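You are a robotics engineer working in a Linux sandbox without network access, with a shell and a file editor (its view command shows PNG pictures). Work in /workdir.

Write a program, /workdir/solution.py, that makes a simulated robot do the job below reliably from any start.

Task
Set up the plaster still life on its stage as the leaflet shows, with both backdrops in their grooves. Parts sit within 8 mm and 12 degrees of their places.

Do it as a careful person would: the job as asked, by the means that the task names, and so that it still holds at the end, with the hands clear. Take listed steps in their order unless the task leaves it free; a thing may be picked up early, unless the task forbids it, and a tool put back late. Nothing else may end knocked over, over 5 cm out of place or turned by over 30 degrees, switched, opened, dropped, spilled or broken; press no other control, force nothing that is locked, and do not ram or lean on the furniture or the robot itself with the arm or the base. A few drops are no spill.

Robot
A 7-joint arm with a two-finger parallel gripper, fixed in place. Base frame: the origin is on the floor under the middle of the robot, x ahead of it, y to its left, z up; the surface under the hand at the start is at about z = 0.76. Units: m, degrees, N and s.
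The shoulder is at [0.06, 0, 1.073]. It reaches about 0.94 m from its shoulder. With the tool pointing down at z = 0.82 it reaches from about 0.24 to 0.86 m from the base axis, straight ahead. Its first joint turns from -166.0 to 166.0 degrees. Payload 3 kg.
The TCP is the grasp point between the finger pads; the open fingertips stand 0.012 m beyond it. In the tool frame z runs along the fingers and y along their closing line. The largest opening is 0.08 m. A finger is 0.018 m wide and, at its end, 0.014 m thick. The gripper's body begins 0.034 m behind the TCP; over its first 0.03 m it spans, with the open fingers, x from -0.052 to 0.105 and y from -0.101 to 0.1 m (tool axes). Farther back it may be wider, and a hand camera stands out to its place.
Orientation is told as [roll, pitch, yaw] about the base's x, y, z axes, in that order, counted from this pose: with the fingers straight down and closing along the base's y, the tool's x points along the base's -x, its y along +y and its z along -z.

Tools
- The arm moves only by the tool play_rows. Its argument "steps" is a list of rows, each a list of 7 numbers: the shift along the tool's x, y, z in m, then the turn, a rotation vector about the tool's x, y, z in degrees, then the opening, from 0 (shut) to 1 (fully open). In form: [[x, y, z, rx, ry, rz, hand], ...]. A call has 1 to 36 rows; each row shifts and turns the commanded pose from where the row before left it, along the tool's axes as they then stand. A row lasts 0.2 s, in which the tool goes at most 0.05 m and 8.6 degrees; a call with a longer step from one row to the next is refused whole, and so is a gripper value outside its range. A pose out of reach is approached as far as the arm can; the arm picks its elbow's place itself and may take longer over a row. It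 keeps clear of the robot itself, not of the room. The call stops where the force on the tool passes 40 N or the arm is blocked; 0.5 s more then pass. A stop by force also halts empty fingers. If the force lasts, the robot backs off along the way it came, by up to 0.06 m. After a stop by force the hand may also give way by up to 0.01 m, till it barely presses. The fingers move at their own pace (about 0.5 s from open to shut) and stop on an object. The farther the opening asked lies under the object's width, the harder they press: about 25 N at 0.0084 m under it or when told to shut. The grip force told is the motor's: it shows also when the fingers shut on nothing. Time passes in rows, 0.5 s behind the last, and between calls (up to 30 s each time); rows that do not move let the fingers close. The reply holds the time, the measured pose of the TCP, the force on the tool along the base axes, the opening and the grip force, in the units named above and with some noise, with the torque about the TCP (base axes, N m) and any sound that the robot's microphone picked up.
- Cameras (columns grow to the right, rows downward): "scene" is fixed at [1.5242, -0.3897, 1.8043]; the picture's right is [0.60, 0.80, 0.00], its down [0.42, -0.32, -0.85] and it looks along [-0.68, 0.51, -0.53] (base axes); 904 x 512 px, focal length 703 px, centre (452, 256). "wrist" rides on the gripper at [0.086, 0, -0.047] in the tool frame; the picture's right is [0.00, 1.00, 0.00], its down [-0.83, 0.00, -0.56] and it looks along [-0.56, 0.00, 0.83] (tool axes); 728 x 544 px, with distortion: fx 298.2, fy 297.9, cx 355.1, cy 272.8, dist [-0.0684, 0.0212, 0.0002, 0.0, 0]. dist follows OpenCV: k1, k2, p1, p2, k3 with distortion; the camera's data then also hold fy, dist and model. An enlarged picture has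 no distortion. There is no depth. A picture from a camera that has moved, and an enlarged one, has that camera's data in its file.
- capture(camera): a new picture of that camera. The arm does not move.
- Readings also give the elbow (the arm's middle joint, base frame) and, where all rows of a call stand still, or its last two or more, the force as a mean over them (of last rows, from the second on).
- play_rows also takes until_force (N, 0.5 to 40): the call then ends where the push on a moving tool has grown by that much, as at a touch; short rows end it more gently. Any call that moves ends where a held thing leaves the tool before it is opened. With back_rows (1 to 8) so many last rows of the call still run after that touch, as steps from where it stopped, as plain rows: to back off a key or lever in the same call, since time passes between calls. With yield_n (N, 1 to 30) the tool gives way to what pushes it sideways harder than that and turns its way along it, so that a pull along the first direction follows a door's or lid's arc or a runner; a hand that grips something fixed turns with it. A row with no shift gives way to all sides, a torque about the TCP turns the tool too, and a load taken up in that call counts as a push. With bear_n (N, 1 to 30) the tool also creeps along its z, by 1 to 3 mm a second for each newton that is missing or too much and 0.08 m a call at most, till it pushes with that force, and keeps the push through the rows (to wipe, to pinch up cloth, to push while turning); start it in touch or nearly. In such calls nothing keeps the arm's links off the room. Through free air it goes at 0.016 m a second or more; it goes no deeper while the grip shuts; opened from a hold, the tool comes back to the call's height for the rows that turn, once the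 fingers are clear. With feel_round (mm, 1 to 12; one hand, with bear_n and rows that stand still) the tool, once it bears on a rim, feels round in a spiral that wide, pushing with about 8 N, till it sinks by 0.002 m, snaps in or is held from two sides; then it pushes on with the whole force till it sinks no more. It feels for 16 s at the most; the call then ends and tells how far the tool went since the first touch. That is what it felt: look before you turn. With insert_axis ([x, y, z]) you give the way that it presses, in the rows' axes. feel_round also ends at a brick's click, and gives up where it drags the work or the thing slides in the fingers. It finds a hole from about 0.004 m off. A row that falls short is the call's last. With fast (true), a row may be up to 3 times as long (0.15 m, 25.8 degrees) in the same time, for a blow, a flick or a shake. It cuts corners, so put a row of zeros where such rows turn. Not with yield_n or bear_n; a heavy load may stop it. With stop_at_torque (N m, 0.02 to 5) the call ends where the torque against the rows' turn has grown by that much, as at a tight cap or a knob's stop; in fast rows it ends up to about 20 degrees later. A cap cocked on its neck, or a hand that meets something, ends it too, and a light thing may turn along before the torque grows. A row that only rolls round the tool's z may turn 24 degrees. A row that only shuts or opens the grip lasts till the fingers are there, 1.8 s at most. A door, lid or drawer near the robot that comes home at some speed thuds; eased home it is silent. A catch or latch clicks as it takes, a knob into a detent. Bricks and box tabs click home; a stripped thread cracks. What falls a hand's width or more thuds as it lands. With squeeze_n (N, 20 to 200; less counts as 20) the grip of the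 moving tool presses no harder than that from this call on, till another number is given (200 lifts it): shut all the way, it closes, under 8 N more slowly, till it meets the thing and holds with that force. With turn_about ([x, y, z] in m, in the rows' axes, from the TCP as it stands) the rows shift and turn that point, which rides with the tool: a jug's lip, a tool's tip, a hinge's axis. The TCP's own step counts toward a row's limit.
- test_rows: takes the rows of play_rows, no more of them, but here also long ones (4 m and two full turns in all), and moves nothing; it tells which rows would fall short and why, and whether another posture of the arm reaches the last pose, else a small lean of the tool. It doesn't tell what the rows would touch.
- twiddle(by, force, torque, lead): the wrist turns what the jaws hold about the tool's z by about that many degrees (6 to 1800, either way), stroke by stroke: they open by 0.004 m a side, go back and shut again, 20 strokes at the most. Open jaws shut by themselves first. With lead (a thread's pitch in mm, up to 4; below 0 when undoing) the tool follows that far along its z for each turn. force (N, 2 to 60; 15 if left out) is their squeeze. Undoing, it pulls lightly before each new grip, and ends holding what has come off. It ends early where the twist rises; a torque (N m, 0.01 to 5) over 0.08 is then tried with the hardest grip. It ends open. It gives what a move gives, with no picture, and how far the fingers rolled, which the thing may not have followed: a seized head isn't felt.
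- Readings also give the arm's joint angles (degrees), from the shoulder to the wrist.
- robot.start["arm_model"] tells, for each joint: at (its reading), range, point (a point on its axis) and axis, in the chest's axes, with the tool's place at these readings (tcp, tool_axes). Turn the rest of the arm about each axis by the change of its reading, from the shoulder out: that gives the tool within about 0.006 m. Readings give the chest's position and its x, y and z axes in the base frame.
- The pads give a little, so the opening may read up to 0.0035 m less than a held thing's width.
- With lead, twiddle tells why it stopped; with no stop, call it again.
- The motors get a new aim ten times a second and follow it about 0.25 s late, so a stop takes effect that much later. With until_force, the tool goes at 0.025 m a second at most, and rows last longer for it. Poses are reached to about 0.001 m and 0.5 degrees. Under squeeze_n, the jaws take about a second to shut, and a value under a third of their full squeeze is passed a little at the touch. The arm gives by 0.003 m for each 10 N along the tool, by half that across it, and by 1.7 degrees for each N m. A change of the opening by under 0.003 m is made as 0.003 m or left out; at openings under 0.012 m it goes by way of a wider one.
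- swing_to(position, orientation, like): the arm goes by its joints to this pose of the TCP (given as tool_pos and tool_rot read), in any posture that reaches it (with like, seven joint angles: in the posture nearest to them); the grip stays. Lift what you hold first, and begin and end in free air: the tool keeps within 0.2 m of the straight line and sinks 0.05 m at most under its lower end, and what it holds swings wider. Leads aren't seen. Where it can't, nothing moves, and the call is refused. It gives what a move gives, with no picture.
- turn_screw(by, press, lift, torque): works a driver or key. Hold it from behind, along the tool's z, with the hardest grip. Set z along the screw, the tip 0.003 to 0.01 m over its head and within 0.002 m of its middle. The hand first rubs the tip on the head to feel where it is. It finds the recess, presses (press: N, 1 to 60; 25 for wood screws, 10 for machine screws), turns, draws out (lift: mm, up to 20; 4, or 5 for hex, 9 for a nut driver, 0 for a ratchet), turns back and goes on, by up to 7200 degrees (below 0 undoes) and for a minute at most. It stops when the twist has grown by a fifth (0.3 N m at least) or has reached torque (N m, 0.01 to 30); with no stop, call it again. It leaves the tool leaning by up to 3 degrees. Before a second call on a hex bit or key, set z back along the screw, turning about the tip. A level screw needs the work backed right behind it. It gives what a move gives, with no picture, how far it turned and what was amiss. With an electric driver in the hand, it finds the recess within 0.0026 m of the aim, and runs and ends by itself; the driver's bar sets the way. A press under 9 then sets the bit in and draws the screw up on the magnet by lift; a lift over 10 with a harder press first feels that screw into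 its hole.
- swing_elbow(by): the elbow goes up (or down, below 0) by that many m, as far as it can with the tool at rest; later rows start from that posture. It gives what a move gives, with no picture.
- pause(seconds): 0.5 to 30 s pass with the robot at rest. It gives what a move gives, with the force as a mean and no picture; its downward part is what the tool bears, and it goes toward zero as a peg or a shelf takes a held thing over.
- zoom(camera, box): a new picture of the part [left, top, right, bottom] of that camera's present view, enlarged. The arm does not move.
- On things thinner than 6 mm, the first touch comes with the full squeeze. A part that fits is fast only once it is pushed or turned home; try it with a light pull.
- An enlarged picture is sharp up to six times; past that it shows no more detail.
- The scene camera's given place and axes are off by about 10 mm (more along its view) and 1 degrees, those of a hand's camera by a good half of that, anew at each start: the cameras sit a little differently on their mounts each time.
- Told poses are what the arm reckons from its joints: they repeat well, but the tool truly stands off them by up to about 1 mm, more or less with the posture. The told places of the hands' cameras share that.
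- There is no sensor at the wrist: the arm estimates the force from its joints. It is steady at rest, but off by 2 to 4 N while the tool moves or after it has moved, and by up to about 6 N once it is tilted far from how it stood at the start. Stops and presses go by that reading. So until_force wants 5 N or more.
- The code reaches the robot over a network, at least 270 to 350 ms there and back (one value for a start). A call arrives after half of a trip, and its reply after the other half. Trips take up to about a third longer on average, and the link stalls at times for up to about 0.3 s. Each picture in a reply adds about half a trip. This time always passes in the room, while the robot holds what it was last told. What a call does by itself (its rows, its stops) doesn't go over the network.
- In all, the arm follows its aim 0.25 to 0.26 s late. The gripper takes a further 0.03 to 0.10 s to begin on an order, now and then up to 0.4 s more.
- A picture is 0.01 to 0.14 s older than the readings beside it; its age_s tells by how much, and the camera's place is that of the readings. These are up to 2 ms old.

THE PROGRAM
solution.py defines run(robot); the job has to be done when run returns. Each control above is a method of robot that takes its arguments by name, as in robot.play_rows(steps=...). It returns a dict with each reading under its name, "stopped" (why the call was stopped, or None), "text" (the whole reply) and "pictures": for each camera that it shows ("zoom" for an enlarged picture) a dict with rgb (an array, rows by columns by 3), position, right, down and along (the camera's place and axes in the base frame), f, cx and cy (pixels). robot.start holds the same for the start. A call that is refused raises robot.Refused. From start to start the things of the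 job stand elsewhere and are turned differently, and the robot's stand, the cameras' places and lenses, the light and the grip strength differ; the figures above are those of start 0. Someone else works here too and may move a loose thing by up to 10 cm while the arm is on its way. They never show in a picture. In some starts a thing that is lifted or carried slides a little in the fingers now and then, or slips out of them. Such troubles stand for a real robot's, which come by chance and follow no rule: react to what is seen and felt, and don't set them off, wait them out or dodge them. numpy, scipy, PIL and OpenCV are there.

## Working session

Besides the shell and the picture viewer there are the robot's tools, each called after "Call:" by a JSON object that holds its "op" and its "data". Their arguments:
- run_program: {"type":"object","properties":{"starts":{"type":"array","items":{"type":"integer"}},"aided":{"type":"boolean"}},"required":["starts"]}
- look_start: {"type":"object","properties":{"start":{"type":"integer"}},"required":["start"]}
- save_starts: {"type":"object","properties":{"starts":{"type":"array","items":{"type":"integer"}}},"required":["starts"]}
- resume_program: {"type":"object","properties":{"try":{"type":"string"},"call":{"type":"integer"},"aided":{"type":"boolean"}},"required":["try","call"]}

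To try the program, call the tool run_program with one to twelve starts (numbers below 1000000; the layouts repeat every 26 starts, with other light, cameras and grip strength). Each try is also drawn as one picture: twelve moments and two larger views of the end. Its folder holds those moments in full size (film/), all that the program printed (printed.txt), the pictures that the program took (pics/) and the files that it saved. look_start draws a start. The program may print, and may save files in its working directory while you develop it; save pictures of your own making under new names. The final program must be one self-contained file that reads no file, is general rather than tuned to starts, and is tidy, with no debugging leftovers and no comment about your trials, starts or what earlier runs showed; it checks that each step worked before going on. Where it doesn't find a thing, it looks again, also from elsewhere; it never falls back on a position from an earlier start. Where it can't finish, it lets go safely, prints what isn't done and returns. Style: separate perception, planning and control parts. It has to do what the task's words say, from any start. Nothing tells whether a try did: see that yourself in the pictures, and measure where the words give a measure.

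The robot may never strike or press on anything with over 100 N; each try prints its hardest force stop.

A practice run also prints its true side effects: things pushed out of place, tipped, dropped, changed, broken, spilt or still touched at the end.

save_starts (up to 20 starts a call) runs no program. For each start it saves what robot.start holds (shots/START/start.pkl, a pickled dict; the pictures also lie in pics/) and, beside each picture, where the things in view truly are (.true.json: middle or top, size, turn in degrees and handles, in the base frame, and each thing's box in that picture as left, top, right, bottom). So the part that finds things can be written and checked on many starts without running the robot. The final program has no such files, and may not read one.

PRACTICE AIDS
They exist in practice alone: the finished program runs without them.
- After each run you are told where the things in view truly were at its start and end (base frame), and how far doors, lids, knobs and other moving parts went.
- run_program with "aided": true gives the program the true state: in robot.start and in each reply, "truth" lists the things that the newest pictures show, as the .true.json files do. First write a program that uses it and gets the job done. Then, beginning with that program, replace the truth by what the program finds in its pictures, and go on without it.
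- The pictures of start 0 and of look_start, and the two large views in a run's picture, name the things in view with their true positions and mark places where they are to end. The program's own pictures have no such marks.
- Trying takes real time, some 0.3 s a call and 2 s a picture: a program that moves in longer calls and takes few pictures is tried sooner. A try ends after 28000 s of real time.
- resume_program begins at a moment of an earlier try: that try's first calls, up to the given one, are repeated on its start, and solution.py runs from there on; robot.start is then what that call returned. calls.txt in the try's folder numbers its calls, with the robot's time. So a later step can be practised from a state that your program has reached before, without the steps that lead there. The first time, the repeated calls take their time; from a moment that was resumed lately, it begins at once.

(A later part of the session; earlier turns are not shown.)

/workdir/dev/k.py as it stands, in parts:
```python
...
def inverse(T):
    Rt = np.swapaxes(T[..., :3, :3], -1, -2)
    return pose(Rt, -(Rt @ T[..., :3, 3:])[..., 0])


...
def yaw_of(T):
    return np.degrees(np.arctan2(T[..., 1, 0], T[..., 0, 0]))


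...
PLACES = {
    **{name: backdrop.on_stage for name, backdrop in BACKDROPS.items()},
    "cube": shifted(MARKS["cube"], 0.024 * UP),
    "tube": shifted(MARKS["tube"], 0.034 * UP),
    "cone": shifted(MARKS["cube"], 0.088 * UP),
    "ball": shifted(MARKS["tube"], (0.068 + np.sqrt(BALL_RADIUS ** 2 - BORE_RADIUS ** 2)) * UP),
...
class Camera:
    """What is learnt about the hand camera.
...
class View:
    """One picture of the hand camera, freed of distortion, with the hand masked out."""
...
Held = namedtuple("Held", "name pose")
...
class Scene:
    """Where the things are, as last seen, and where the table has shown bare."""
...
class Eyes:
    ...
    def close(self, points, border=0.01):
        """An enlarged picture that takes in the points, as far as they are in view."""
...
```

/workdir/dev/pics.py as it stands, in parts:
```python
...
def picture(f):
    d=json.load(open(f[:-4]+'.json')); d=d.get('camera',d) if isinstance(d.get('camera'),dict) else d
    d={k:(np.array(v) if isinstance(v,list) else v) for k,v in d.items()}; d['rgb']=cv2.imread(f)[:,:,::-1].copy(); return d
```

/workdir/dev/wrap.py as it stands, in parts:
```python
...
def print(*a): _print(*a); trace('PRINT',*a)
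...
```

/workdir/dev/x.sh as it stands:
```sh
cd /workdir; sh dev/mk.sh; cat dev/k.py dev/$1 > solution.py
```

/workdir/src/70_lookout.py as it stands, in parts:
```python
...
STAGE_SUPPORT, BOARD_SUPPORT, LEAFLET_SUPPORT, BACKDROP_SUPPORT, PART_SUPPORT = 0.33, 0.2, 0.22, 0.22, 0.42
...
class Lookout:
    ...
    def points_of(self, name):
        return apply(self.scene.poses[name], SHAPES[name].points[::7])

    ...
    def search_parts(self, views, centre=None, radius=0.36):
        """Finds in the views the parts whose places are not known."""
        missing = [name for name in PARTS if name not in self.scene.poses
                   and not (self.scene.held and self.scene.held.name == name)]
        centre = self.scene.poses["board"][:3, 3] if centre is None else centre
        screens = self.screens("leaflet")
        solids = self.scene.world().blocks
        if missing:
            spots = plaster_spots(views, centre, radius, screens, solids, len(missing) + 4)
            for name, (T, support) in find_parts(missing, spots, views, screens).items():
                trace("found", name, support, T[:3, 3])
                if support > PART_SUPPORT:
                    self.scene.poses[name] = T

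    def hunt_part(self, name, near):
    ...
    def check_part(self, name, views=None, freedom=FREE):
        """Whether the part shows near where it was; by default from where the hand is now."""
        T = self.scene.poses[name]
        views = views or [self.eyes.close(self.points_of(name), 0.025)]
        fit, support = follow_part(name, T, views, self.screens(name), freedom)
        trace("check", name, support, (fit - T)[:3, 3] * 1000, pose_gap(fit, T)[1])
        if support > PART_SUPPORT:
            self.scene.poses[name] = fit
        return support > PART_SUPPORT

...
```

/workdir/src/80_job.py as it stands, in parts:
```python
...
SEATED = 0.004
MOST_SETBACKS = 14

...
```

```bash
cd /workdir; ls runs | tail -5; cat runs/012_start14/trace.txt | cut -c1-170 | head -70; echo; cat runs/012_start10/trace.txt | cut -c1-170
```

```text
011_start14
011_start9
012_start10
012_start14
012_start22
   4    9s overview 0.527 0.504 0.25
  15   46s calibration 0.726 5 [-1.4,1.3,-4.5]
  23   69s wide backdrop 0.31 0.305 [1.6,-1.,0.]
  23   69s narrow backdrop 0.392 0.305 [0.568,-0.471,0.]
  23   69s found cube 0.678 [0.213,0.444,0.8]
  23   69s found ball 0.675 [0.259,0.521,0.798]
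  23   69s found cone 0.527 [0.255,0.519,0.838]
  23   69s found prism 0.492 [0.281,0.624,0.801]
  23   69s found tube 0.302 [0.019,0.159,0.846]
  23   69s wish None
  23   69s STEP wide backdrop
  27   95s wide backdrop 0.374 0.281 [0.376,-1.09,0.]
  27   95s narrow backdrop 0.437 0.281 [0.097,-0.616,0.]
  27   95s plan 0.00484 [0.,0.,0.052] 0
  34  110s grip wide backdrop 0.0038 0.004 [-0.3,0.1,0.5]
  35  113s carry 7.16e-15 0 105
  37  120s stage 0.835 [0.134,0.679] 0.039
  37  120s carry 1.95e-15 0 105
  39  123s stage 0.825 [0.402,-0.446] -0.00501
  39  123s carry 4.23e-14 0 105
  43  133s down [-0.192,0.549,0.1] [-1.,-1.,0.7]
  46  139s STEP narrow backdrop
  50  147s narrow backdrop 0.411 0.364 [0.189,-0.671,0.]
  50  147s plan 0.165 [0.,0.,0.052] 10
  57  162s grip narrow backdrop 0.0034 0.004 [-0.3,0.4,0.]
  58  165s carry 0.0625 10 68.5
  59  168s STOP stopped in row 5: the held thing left the tool; the commanded pose is now the measured one
  59  168s PRINT Setback: the arm was stopped: stopped in row 5: the held thing left the tool; the commande
  60  171s STEP narrow backdrop
  64  179s narrow backdrop 0.372 0.333 [-0.819,1.281,0.]
  64  179s plan 0.17 [0.,0.,0.052] 10
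  71  194s grip narrow backdrop 0.0034 0.004 [-0.7,1.5,-0.3]
  72  197s carry 0.0625 10 68.5
  73  202s STOP stopped in row 19: the held thing left the tool; the commanded pose is now the measured on
  73  202s PRINT Setback: the arm was stopped: stopped in row 19: the held thing left the tool; the command
  74  205s STEP narrow backdrop
  78  213s narrow backdrop 0 0.308 [0.,2.,0.]
  78  213s plan 0.166 [0.,0.,0.052] 10
  85  228s grip narrow backdrop 0 0.004 [-0.9,-0.3,0.]
  86  230s PRINT Setback: the fingers did not close on the narrow backdrop as expected.
  87  233s STEP narrow backdrop
  91  241s narrow backdrop 0 0.299 [0.,2.,0.]
  91  241s plan 0.167 [0.,0.,0.052] 10
  98  256s grip narrow backdrop 0 0.004 [0.3,-0.4,-0.7]
  99  257s PRINT Setback: the fingers did not close on the narrow backdrop as expected.
 100  260s STEP narrow backdrop
 104  268s narrow backdrop 0 0.311 [0.,2.,0.]
 104  268s plan 0.166 [0.,0.,0.052] 10
 111  282s grip narrow backdrop 0 0.004 [0.,-0.4,-0.5]
 112  284s PRINT Setback: the fingers did not close on the narrow backdrop as expected.
 113  287s STEP narrow backdrop
 117  295s narrow backdrop 0 0.3 [0.,2.,0.]
 117  295s plan 0.169 [0.,0.,0.052] 10
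 124  309s grip narrow backdrop 0 0.004 [-0.5,-0.2,1.1]
 125  311s PRINT Setback: the fingers did not close on the narrow backdrop as expected.
 126  313s STEP narrow backdrop
 130  322s narrow backdrop 0 0.312 [0.,2.,0.]
 130  322s plan 0.166 [0.,0.,0.052] 10
 137  337s grip narrow backdrop 0 0.004 [0.2,-0.3,-0.4]
 138  338s PRINT Setback: the fingers did not close on the narrow backdrop as expected.
 139  341s STEP narrow backdrop
 143  350s narrow backdrop 0 0.309 [0.,2.,0.]
 143  350s plan 0.167 [0.,0.,0.052] 10
 150  364s grip narrow backdrop 0 0.004 [0.1,-0.5,0.7]
 151  366s PRINT Setback: the fingers did not close on the narrow backdrop as expected.
 152  368s STEP narrow backdrop
 156  377s narrow backdrop 0 0.308 [0.,2.,0.]
 156  377s plan 0.168 [0.,0.,0.052] 10
 163  391s grip narrow backdrop 0 0.004 [1.6,0.2,-0.8]
 164  393s PRINT Setback: the fingers did not close on the narrow backdrop as expected.

   4    9s overview 0.408 0.428 0.203
  15   44s calibration 0.694 5 [-1.,2.6,-1.9]
  23   67s wide backdrop 0.293 0.261 [1.26,-1.385,0.]
  23   67s narrow backdrop 0.417 0.261 [-0.182,-0.897,0.]
  23   67s found ball 0.8 [0.162,0.555,0.798]
  23   67s found tube 0.715 [0.066,0.565,0.81]
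  23   67s found cube 0.673 [0.153,0.444,0.8]
  23   67s found cone 0.641 [0.069,0.47,0.818]
  23   67s found prism 0.499 [0.286,0.502,0.802]
  23   67s wish None
  23   67s STEP wide backdrop
  27   94s wide backdrop 0.368 0.244 [-0.,-1.5,0.]
  27   94s narrow backdrop 0.426 0.244 [-0.132,-1.124,0.]
  27   94s plan 2 [0.042,0.,0.052] 20
  34  121s grip wide backdrop 0.0035 0.004 [0.4,-0.3,-0.2]
  35  125s carry 0.703 20 58.6
  37  130s stage 0.813 [0.123,-0.341] 0.0113
  37  130s carry 0.69 20 58.7
  39  133s stage 0.824 [-0.178,0.207] 0.0266
  39  133s carry 0.691 20 58.7
  43  141s down [2.7,0.1,-8.9] [-1.9,0.6,-0.7]
  44  144s STOP stopped in row 5: it sank and bears again, or is held from two sides; the commanded pose i
  44  144s felt [-0.598,-0.779,-0.111] [1.8,1.,-0.9] stopped in row 5: it sank and bears again, or is held from two sides; the commanded pose i
  47  150s STEP narrow backdrop
  51  161s narrow backdrop 0.42 0.334 [-0.249,-1.255,0.]
  51  161s plan 4.55e-15 [0.,0.,0.052] 0
  58  176s grip narrow backdrop 0.0035 0.004 [0.,2.4,-1.9]
  59  179s carry 4.55e-15 0 86.3
  61  184s stage 0.679 [0.288,0.117] -0.0424
  61  184s carry 4.23e-14 0 86.2
  63  188s stage 0.792 [0.155,0.102] -0.0828
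  63  188s carry 4.23e-14 0 86.1
  67  195s down [-0.6,0.1,-11.6] [-0.5,1.1,-1.2]
  68  212s felt [-1.9,3.5,-6.1] [1.1,-6.5,6.6] None
  69  214s carry 4.23e-14 0 86.1
  71  216s stage 0.786 [-1.6,-0.3] -0.846
  71  216s carry 9.76e-15 0 86.1
  75  225s down [0.4,-0.3,-5.7] [-0.2,-0.8,-1.8]
  76  242s felt [0.1,-0.4,-5.3] [-1.1,-1.7,6.3] None
  77  244s carry 9.76e-15 0 86.1
  81  252s down [-0.2,-0.3,-5.6] [-0.4,0.5,-1.1]
  82  269s felt [0.2,-0.9,-5.2] [-1.5,-4.7,5.7] None
  83  271s PRINT Setback: the narrow backdrop did not go into its groove.
  83  271s carry 8.39e-14 0 114
  83  271s PRINT Gave up: there is no free route.
  83  271s PRINT Not done: narrow backdrop, cube, tube, cone, ball, prism.
  83  271s real 392 cpu 64.3
```

```bash
cd /workdir; cat runs/012_start22/trace.txt | cut -c1-170 | head -120; ls runs/012_start22
```

```text
   4    9s overview 0.558 0.385 0.283
  15   47s calibration 0.761 5 [4.1,0.9,4.4]
  23   71s wide backdrop 0.329 0.319 [1.411,-1.12,0.]
  23   71s narrow backdrop 0.466 0.319 [0.316,-0.901,0.]
  23   71s found cone 0.706 [-0.062,0.427,0.806]
  23   71s found cube 0.668 [0.114,0.431,0.792]
  23   71s found ball 0.629 [0.174,0.676,0.782]
  23   71s found prism 0.581 [0.139,0.539,0.802]
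  23   71s found tube 0.419 [0.001,0.177,0.859]
  23   71s wish None
  23   71s STEP wide backdrop
  27   98s wide backdrop 0.435 0.335 [-0.311,-1.071,0.]
  27   98s narrow backdrop 0.446 0.335 [-0.895,-0.796,0.]
  27   98s plan 0.125 [0.,0.,0.052] 10
  34  116s grip wide backdrop 0.0037 0.004 [0.7,3.6,0.]
  35  119s carry 0.0625 10 110
  37  126s stage 0.75 [0.315,-0.524] -0.0845
  37  126s carry 0.0625 10 110
  39  130s stage 0.712 [-0.278,-0.089] 0.0771
  39  130s carry 0.0625 10 110
  43  139s down [0.874,-0.212,-1.373] [-0.1,2.7,0.7]
  46  145s STEP narrow backdrop
  50  156s narrow backdrop 0.451 0.459 [-0.776,-1.127,0.]
  50  156s plan 2.54e-14 [0.,0.,0.052] 0
  57  171s grip narrow backdrop 0.0037 0.004 [0.,2.3,0.6]
  58  175s carry 2.54e-14 0 80.4
  60  181s stage 0.803 [-0.503,0.638] -0.0356
  60  181s carry 8.39e-14 0 80.3
  62  184s stage 0.789 [-0.257,-0.139] 0.013
  62  184s carry 8.39e-14 0 80.4
  66  193s down [0.43,-0.097,-0.1] [-0.1,0.9,3.3]
  69  200s STEP cube
  74  210s check cube 0.689 [-0.348,0.139,-0.496] 0.802
  74  210s plan True 1.5 [0.004,0.,0.007] 3.09 147
  77  220s check cube 0.883 [-0.267,0.549,0.] 0.0732
  82  229s grip cube 0.0479 0.048 [-0.3,1.5,0.4]
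  83  233s carry 0.614 29.9 89
  85  238s stage 0.81 [0.051,0.158] -0.0207
  86  238s held cube 0.728 [-0.187,0.783,0.453] 0.217
  86  238s carry 1.19 30.1 88.6
  88  242s stage 0.83 [-0.135,-0.142] -0.00148
  89  242s held cube 0.751 [0.066,0.074,-0.098] 0.035
  89  242s carry 1.24 30.2 88.6
  91  248s set down [0.56,-0.805,-0.928] [0.6,1.5,0.3]
  94  252s check cube 0.68 [1.05,-0.652,0.] 0.213
  94  252s placed cube (0.00124,0.213)
 100  270s stage 0.811 [0.449,0.639] 0.056
 101  270s check cube 0.404 [0.039,1.141,0.] 0.00244
 105  282s check cube 0.596 [0.619,0.768,-0.63] 0.397
 105  282s pushed [-1.,-18.,-0.6]
 110  294s stage 0.802 [0.156,-0.168] -0.0194
 111  294s check cube 0.432 [-2.7,-0.5,0.] 0.494
 111  294s pushed [2.1,-1.8,0.]
 111  294s STEP tube
 120  314s found tube 0.271 [0.294,0.706,0.808]
 128  343s found tube 0.451 [0.177,0.679,0.811]
 132  374s check tube 0.176 [-1.5,4.5,-2.7] 6.61
 132  374s found tube 0.532 [0.059,0.545,0.844]
 136  385s check tube 0.0538 [0.,-6.6,0.7] 1.02
 136  385s found tube 0.591 [0.032,0.54,0.809]
 140  395s check tube 0.408 [-0.437,0.238,-0.262] 0.731
 140  395s found tube 0.437 [0.109,0.415,0.871]
 140  395s PRINT Setback: the tube could not be made out.
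 141  400s STEP tube
 146  411s check tube 0 [-1.,-9.9,-0.9] 2.8
 146  411s found tube 0.781 [0.032,0.54,0.809]
 150  422s check tube 0.742 [0.356,0.377,-0.065] 0.423
 150  422s plan True 0.866 [0.,0.,0.027] 0.0355 129
 153  435s check tube 0.45 [0.103,0.356,0.] 0.267
 158  445s grip tube 0.0415 0.042 [-0.1,0.7,0.5]
 159  449s carry 0.301 0.328 122
 161  454s stage 0.515 [-0.871,0.837] -0.0273
 162  454s held tube 0.372 [4.6,1.2,-3.] 0.655
 162  454s carry 2.9 0.413 121
 164  458s stage 0.482 [-0.281,0.494] 0.006
 165  458s held tube 0.0397 [-12.,0.6,12.8] 27.9
 165  458s carry 2.9 0.413 121
 167  464s set down [-0.2,0.3,1.8] [0.4,1.1,1.1]
 170  469s check tube 0.339 [-1.1,4.5,0.] 2.96e-06
 174  476s check tube 0.732 [-0.6,4.6,-0.2] 0.382
 174  476s placed tube (0.00465,0.215)
 174  476s STEP cone
 179  487s check cone 0.558 [-0.4,-0.5,1.6] 0.977
 179  487s plan True 4.57 [0.,0.,0.014] 17.4 149
 182  500s check cone 0.407 [-0.117,-0.876,0.] 0.476
 182  500s PRINT Setback: the cone is not where it was.
 183  505s STEP cone
 188  517s check cone 0.691 [0.659,0.266,-0.42] 0.204
 188  517s plan True 4.62 [0.,0.,0.014] 15.9 149
 191  533s check cone 0.392 [-1.167,-0.333,0.] 1.1
 191  533s PRINT Setback: the cone is not where it was.
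 192  536s STEP cone
 197  549s check cone 0.678 [-0.029,0.139,0.154] 0.112
 197  549s plan True 4.62 [0.,0.,0.014] 15.9 149
 200  563s check cone 0.385 [-0.921,-0.698,0.] 1.1
 200  563s PRINT Setback: the cone is not where it was.
 201  567s STEP cone
 206  579s check cone 0.682 [-0.062,0.053,-0.202] 0.196
 206  579s plan True 4.61 [0.,0.,0.014] 15.8 149
 209  594s check cone 0.459 [-0.971,-0.569,0.] 1.11
 214  603s grip cone 0.0197 0.0209 [0.5,1.1,0.9]
 215  607s carry 2.95 9.97 89
 217  613s stage 0.713 [0.875,-1.443] 0.00566
 218  613s held cone 0.446 [0.532,0.219,-0.712] 0.924
 218  613s carry 3.36 9.05 90.3
 220  617s stage 0.747 [-0.121,0.32] 0.036
 221  617s held cone 0.333 [2.3,-0.,0.7] 4.53
 221  617s carry 5.43 13.6 83.9
 223  621s stage 0.735 [0.001,-0.158] -0.00851
 224  621s held cone 0.402 [1.4,2.2,3.] 15.7
 224  621s carry 1.26 2.17 101
 226  626s stage 0.682 [0.793,-0.818] -0.0794
 227  626s held cone 0.321 [0.9,-2.3,-2.4] 19.3
 229  632s set down [0.4,1.5,2.1] [0.3,2.,0.7]
 232  637s check cone 0.437 [4.8,14.8,0.] 0.364
 232  637s placed cone (0.0156,0)
 232  637s STEP cone
 237  647s check cone 0.487 [1.3,-0.7,2.8] 0.311
 237  647s plan True 2.47 [0.,0.,0.014] 0.204 95.9
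 240  657s check cone 0.623 [-0.246,0.539,0.] 0.717
calls.txt
film
film.png
log.pkl
pics
printed.txt
solution.py
trace.txt
```

View /workdir/runs/012_start14/film.png

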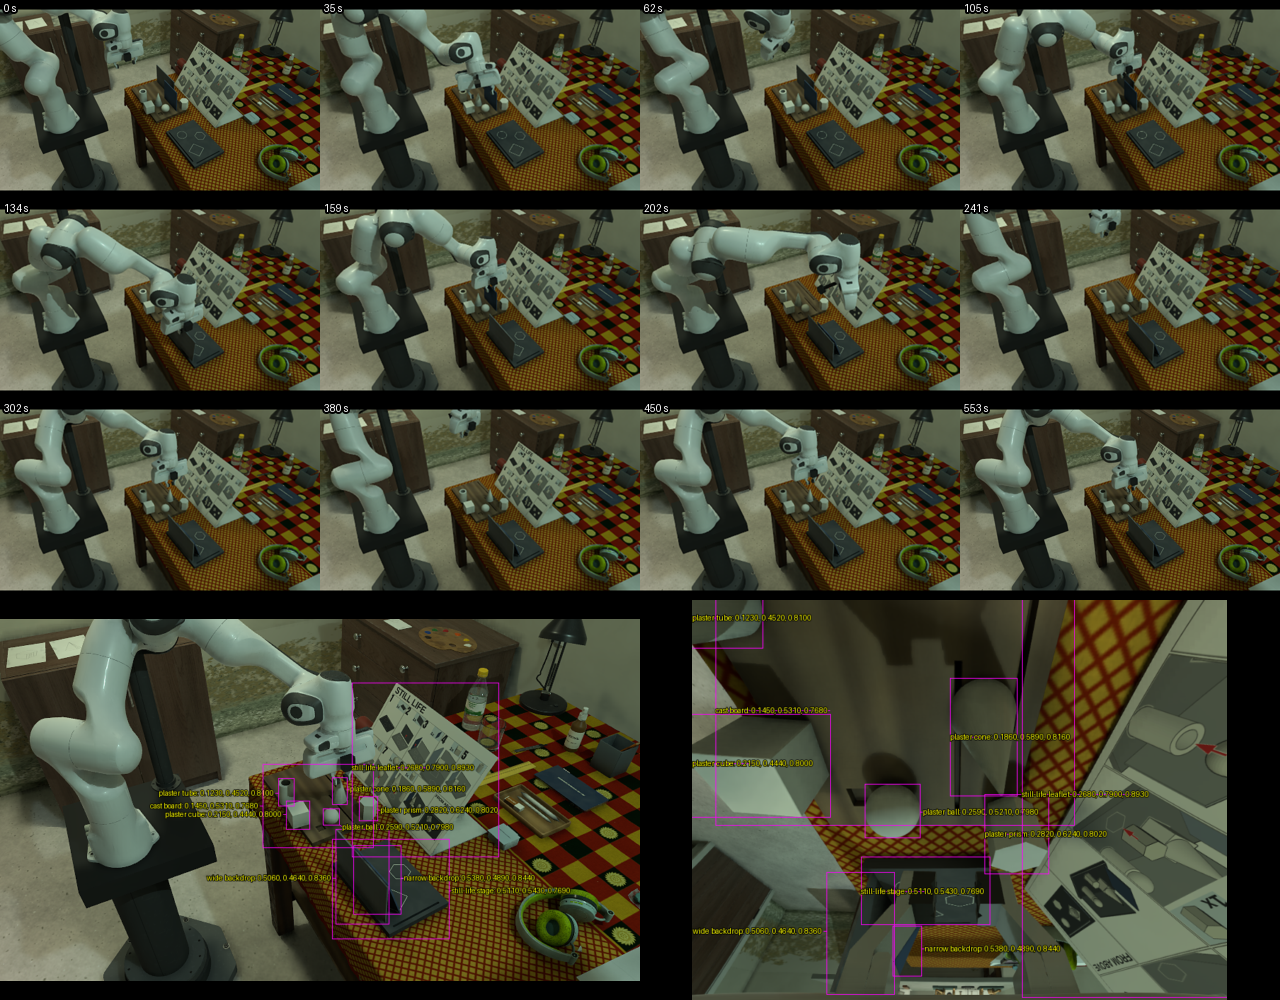

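```bash
cd /workdir; sed -n 50,80p runs/012_start14/calls.txt | cut -c1-250; cat runs/012_start14/printed.txt | tail -30 | cut -c1-300; cat dev/pics.py dev/draw.py dev/sheet.py dev/truth.py
```

```text
50 147.4 s zoom
51 150.5 s play_rows
52 153.8 s play_rows
53 155.1 s play_rows
54 157.4 s play_rows
55 158.9 s play_rows
56 160.3 s play_rows
57 161.9 s play_rows
58 165.3 s play_rows
59 168.5 s play_rows
60 171.2 s play_rows
61 174.6 s play_rows
62 174.9 s zoom
63 178.9 s play_rows
64 179.2 s zoom
65 182.3 s play_rows
66 185.6 s play_rows
67 186.8 s play_rows
68 189.1 s play_rows
69 190.5 s play_rows
70 192.0 s play_rows
71 193.6 s play_rows
72 197.0 s play_rows
73 202.4 s play_rows
74 205.0 s play_rows
75 208.7 s play_rows
76 208.9 s zoom
77 213.1 s play_rows
78 213.4 s zoom
79 216.7 s play_rows
80 220.6 s play_rows
Setback: the arm was stopped: stopped in row 5: the held thing left the tool; the commanded pose is now the measured one.
Setback: the arm was stopped: stopped in row 19: the held thing left the tool; the commanded pose is now the measured one.
Setback: the fingers did not close on the narrow backdrop as expected.
Setback: the fingers did not close on the narrow backdrop as expected.
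Setback: the fingers did not close on the narrow backdrop as expected.
Setback: the fingers did not close on the narrow backdrop as expected.
Setback: the fingers did not close on the narrow backdrop as expected.
Setback: the fingers did not close on the narrow backdrop as expected.
Setback: the fingers did not close on the narrow backdrop as expected.
Setback: the fingers did not close on the narrow backdrop as expected.
Setback: the fingers did not close on the narrow backdrop as expected.
Setback: the fingers did not close on the narrow backdrop as expected.
Setback: the fingers did not close on the narrow backdrop as expected.
Setback: the fingers did not close on the narrow backdrop as expected.
Setback: the fingers did not close on the narrow backdrop as expected.
Gave up: the fingers did not close on the narrow backdrop as expected.
Not done: narrow backdrop, cube, tube, cone, ball, prism.
from k import *
import glob
def picture(f):
    d=json.load(open(f[:-4]+'.json')); d=d.get('camera',d) if isinstance(d.get('camera'),dict) else d
    d={k:(np.array(v) if isinstance(v,list) else v) for k,v in d.items()}; d['rgb']=cv2.imread(f)[:,:,::-1].copy(); return d
from k import *
def draw(view,items,scale=1,im=None):
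    im=cv2.resize(view.rgb[:,:,::-1].copy(),None,fx=scale,fy=scale,interpolation=cv2.INTER_CUBIC) if im is None else im
    for o,T,c in items:
        p=np.vstack([x.visible(T[None],view.eye)[1] for x in o])
        for u in (view.project(p)+.5)*scale-.5:
            if np.abs(u).max()<5000: cv2.circle(im,tuple(int(x*16) for x in u),16,c,-1,cv2.LINE_AA,4)
    return im
import sys, cv2, numpy as np
def sheet(ims,out,cols=4,w=480,labels=None):
    h=int(w*544/728); o=[]
    for i,im in enumerate(ims):
        s=min(w/im.shape[1],h/im.shape[0]); r=cv2.resize(im,None,fx=s,fy=s,interpolation=cv2.INTER_AREA)
        c=np.zeros((h,w,3),np.uint8); c[:r.shape[0],:r.shape[1]]=r[:h,:w] if r.ndim==3 else r[:h,:w,None]
        if labels: cv2.putText(c,str(labels[i]),(4,18),0,.6,(0,255,255),2)
        o.append(c)
    while len(o)%cols: o.append(o[0]*0)
    cv2.imwrite(out,np.vstack([np.hstack(o[i:i+cols]) for i in range(0,len(o),cols)]))
if __name__=='__main__':
    fs=sys.argv[3:]
    sheet([cv2.imread(f) for f in fs],'/workdir/dev/s.png',int(sys.argv[1]),int(sys.argv[2]),[f.split('/')[-1][:-4] for f in fs])
import json,glob,pickle,numpy as np
def truth(s):
    th={}
    for f in sorted(glob.glob(f'/workdir/shots/{s}/pics/*.true.json')):
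        for t in json.load(open(f))['things']: th.setdefault(t['name'],t)
    return th
def start(s): return pickle.load(open(f'/workdir/shots/{s}/start.pkl','rb'))
```

```bash
cd /workdir/dev; cat > lg.py <<'E'
from k import *
from pics import picture
import glob,os
NAMES={'plaster cube':'cube','plaster tube':'tube','plaster cone':'cone','plaster ball':'ball','plaster prism':'prism','wide backdrop':'wide backdrop','narrow backdrop':'narrow backdrop','still-life stage':'stage','cast board':'board','still-life leaflet':'leaflet'}
def load(run):
    d=glob.glob(f'/workdir/runs/{run}*')[0] if not os.path.isdir(f'/workdir/runs/{run}') else f'/workdir/runs/{run}'
    L,bare=pickle.load(open(d+'/log.pkl','rb'))
    fs=sorted(f for f in glob.glob(d+'/pics/*.png') if not os.path.basename(f).startswith('000_'))
    assert len(fs)==len(L),(len(fs),len(L))
    for e,f in zip(L,fs): e['file']=f
    return L,bare
def things(e):
    t=e['truth'] or []
    if isinstance(t,dict): t=[x for v in t.values() for x in (v if isinstance(v,list) else [])]
    return {NAMES.get(x['name'],x['name']):x for x in t if isinstance(x,dict) and 'name' in x}
def view(e,camera=None):
    if camera is None:
        camera=Camera.__new__(Camera); camera.__dict__.update(e['camera'])
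    return View(picture(e['file']),camera,e['tool'],e['opening'])
def scene(e,bare=None):
    s=Scene(); s.poses=dict(e['poses']); s.held=e['held'] and Held(*e['held'])
    if bare is not None: s.bare=bare
    return s
E
python3 - <<'E'
from lg import *
L,b=load('012_start10')
print(json.dumps(L[-1]['truth'])[:1200])
for e in L:
    if e['held']:
        n=e['held'][0]; t=things(e).get(n)
        print(e['call'],n,(e['tool']@e['held'][1])[:3,3].round(4),t and {k:v for k,v in t.items() if k not in('name','box')})
E
ls ../runs/012_start10/pics | head -8
```

```text
[{"name": "still-life stage", "centre": [0.601, 0.555, 0.769], "size": [0.24, 0.17, 0.018], "yaw": -6.0, "tilt": 0, "foot_top_z": [0.76, 0.778]}, {"name": "wide backdrop", "centre": [0.616, 0.629, 0.836], "size": [0.2, 0.004, 0.14], "yaw": -6.0, "tilt": 0, "foot_top_z": [0.766, 0.906]}, {"name": "narrow backdrop", "centre": [0.496, 0.571, 0.86], "size": [0.13, 0.004, 0.14], "yaw": 85.0, "tilt": 6, "foot_top_z": [0.784, 0.936]}, {"name": "plaster cube", "centre": [0.154, 0.444, 0.8], "size": [0.048, 0.048, 0.048], "yaw": 27.0, "tilt": 0, "foot_top_z": [0.776, 0.824]}, {"name": "plaster tube", "centre": [0.066, 0.565, 0.81], "size": [0.042, 0.042, 0.068], "yaw": 166.0, "tilt": 0, "foot_top_z": [0.776, 0.844]}, {"name": "plaster cone", "centre": [0.07, 0.469, 0.816], "size": [0.044, 0.044, 0.08], "yaw": 73.0, "tilt": 0, "foot_top_z": [0.776, 0.856]}, {"name": "plaster ball", "centre": [0.162, 0.555, 0.798], "size": [0.044, 0.044, 0.044], "yaw": 39.0, "tilt": 0, "foot_top_z": [0.776, 0.82]}, {"name": "plaster prism", "centre": [0.287, 0.502, 0.802], "size": [0.048, 0.042, 0.052], "yaw": -146.0, "tilt": 0, "foot_top_z": [0.776, 0.828]}, {"name": "still-life leaflet", "centre": [0.318, 0
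37 wide backdrop [0.6168 0.6296 0.929 ] {'centre': [0.617, 0.63, 0.93], 'size': [0.2, 0.004, 0.14], 'yaw': -5.0, 'tilt': 0, 'foot_top_z': [0.859, 1.0]}
39 wide backdrop [0.6158 0.6294 0.8605] {'centre': [0.617, 0.629, 0.861], 'size': [0.2, 0.004, 0.14], 'yaw': -5.0, 'tilt': 0, 'foot_top_z': [0.791, 0.932]}
61 narrow backdrop [0.4813 0.5473 0.9295] {'centre': [0.481, 0.547, 0.93], 'size': [0.13, 0.004, 0.14], 'yaw': 85.0, 'tilt': 0, 'foot_top_z': [0.86, 1.0]}
63 narrow backdrop [0.4941 0.5651 0.8597] {'centre': [0.494, 0.565, 0.86], 'size': [0.13, 0.004, 0.14], 'yaw': 86.0, 'tilt': 0, 'foot_top_z': [0.79, 0.93]}
71 narrow backdrop [0.4949 0.5658 0.8598] {'centre': [0.496, 0.571, 0.86], 'size': [0.13, 0.004, 0.14], 'yaw': 85.0, 'tilt': 6, 'foot_top_z': [0.784, 0.936]}
000_scene.json
000_scene.png
000_wrist.json
000_wrist.png
002_wrist.json
002_wrist.png
005_wrist.json
005_wrist.png
```

```bash
cd /workdir/dev; python3 - <<'E'
from lg import *
L,b=load('012_start10')
for e in L:
    if e['held']:
        n=e['held'][0]; t=things(e); T=e['tool']@e['held'][1]
        print(e['call'],n,'plate yaw',yaw_of(T).round(2),'z',T[:3,2].round(4),'stage',yaw_of(e['poses']['stage']).round(2),e['poses']['stage'][:2,3].round(4),t['stage']['centre'],t['stage']['yaw'],e['file'][-20:], (inverse(e['poses']['stage']@PLACES[n])@T)[:3,3].round(4))
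E
python3 sheet.py 3 520 $(ls ../runs/012_start10/pics/0{37,39,61,63,71}_zoom.png)
```

```text
37 wide backdrop plate yaw 175.43 z [-0.0019 -0.0015  1.    ] stage -4.6 [0.6021 0.5553] [0.603, 0.556, 0.769] -5.0 10/pics/050_zoom.png [0.0005 0.0003 0.093 ]
39 wide backdrop plate yaw 175.47 z [-3.0e-04 -3.3e-03  1.0e+00] stage -4.59 [0.6022 0.555 ] [0.603, 0.556, 0.769] -5.0 10/pics/052_zoom.png [-0.0006  0.0003  0.0245]
61 narrow backdrop plate yaw 85.1 z [ 0.0016 -0.0019  1.    ] stage -4.56 [0.6021 0.5552] [0.603, 0.556, 0.769] -5.0 10/pics/080_zoom.png [-0.0184  0.0117  0.0935]
63 narrow backdrop plate yaw 85.6 z [0.0019 0.0016 1.    ] stage -4.61 [0.6024 0.5553] [0.603, 0.556, 0.769] -5.0 10/pics/082_zoom.png [0.0002 0.0007 0.0237]
71 narrow backdrop plate yaw 85.2 z [ 0.0033 -0.002   1.    ] stage -4.69 [0.6025 0.5554] [0.601, 0.555, 0.769] -6.0 10/pics/092_zoom.png [0.0006 0.0001 0.0238]ls: cannot access '../runs/012_start10/pics/037_zoom.png': No such file or directory
ls: cannot access '../runs/012_start10/pics/039_zoom.png': No such file or directory
ls: cannot access '../runs/012_start10/pics/061_zoom.png': No such file or directory
ls: cannot access '../runs/012_start10/pics/063_zoom.png': No such file or directory
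ls: cannot access '../runs/012_start10/pics/071_zoom.png': No such file or directory
Traceback (most recent call last):
  File "/workdir/dev/sheet.py", line 13, in <module>
    sheet([cv2.imread(f) for f in fs],'/workdir/dev/s.png',int(sys.argv[1]),int(sys.argv[2]),[f.split('/')[-1][:-4] for f in fs])
    ~~~~~^^^^^^^^^^^^^^^^^^^^^^^^^^^^^^^^^^^^^^^^^^^^^^^^^^^^^^^^^^^^^^^^^^^^^^^^^^^^^^^^^^^^^^^^^^^^^^^^^^^^^^^^^^^^^^^^^^^^^^^^
  File "/workdir/dev/sheet.py", line 10, in sheet
    cv2.imwrite(out,np.vstack([np.hstack(o[i:i+cols]) for i in range(0,len(o),cols)]))
                    ~~~~~~~~~^^^^^^^^^^^^^^^^^^^^^^^^^^^^^^^^^^^^^^^^^^^^^^^^^^^^^^^^
ValueError: need at least one array to concatenate
```

View /workdir/dev/s.png

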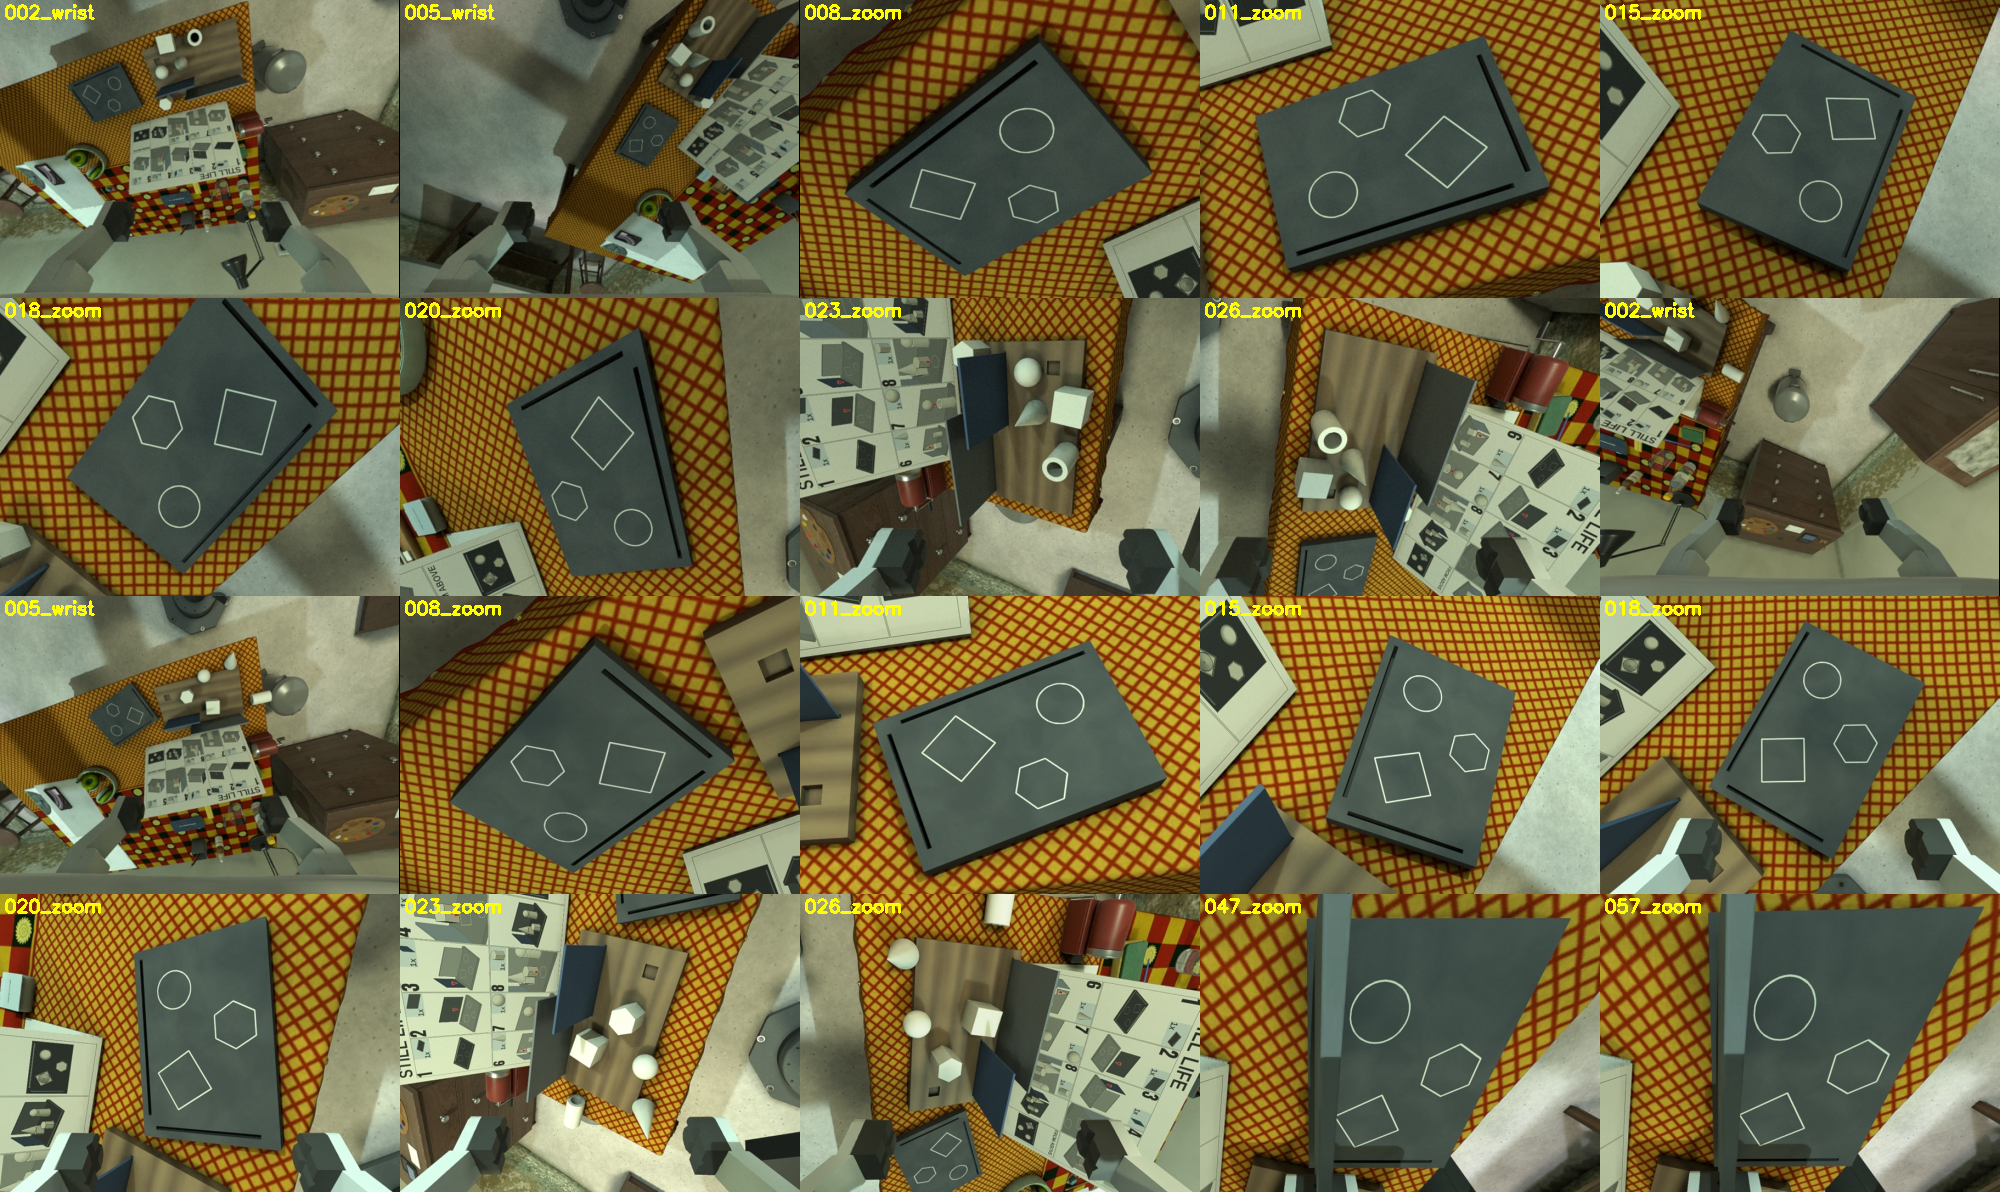

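```bash
cd /workdir/dev; python3 sheet.py 3 480 $(ls ../runs/012_start10/pics/0{50,52,80,82,92}_zoom.png)
```

```text
(no output)
```

View /workdir/dev/s.png

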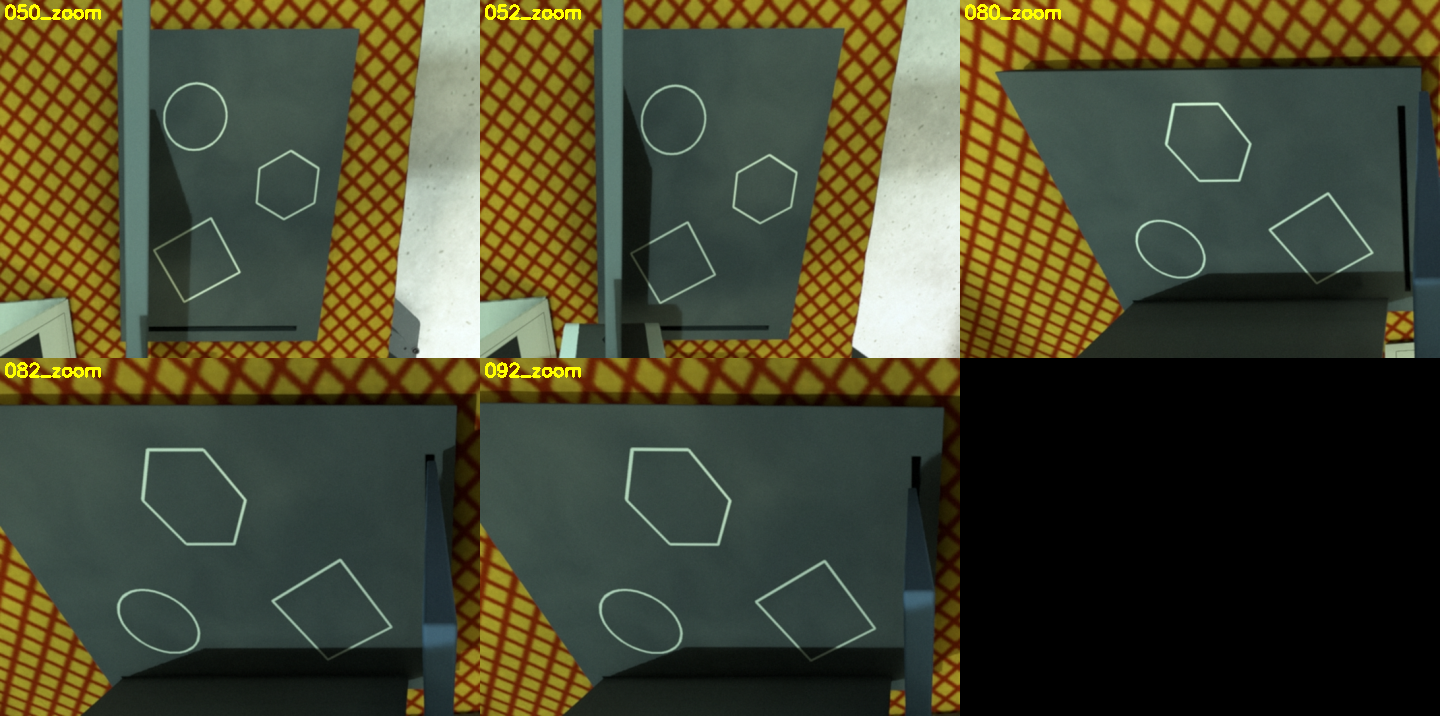

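```bash
cd /workdir; python3 - <<'E'
import re
p='src/70_lookout.py'; s=open(p).read()
s=s.replace('''        views = views or [self.eyes.close(self.points_of(name), 0.025)]
''','''        needed = PART_SUPPORT if views else 0.25
        views = views or [self.eyes.close(self.points_of(name), 0.025)]
''').replace('''        if support > PART_SUPPORT:
            self.scene.poses[name] = fit
        return support > PART_SUPPORT''','''        if support > needed:
            self.scene.poses[name] = fit
        return support > needed''')
open(p,'w').write(s)
p='src/80_job.py'; s=open(p).read()
s=s.replace('MOST_SETBACKS = 14','MOST_SETBACKS = 5')
open(p,'w').write(s)
E
sh dev/x.sh wrap.py
```

```text
(no output)
```

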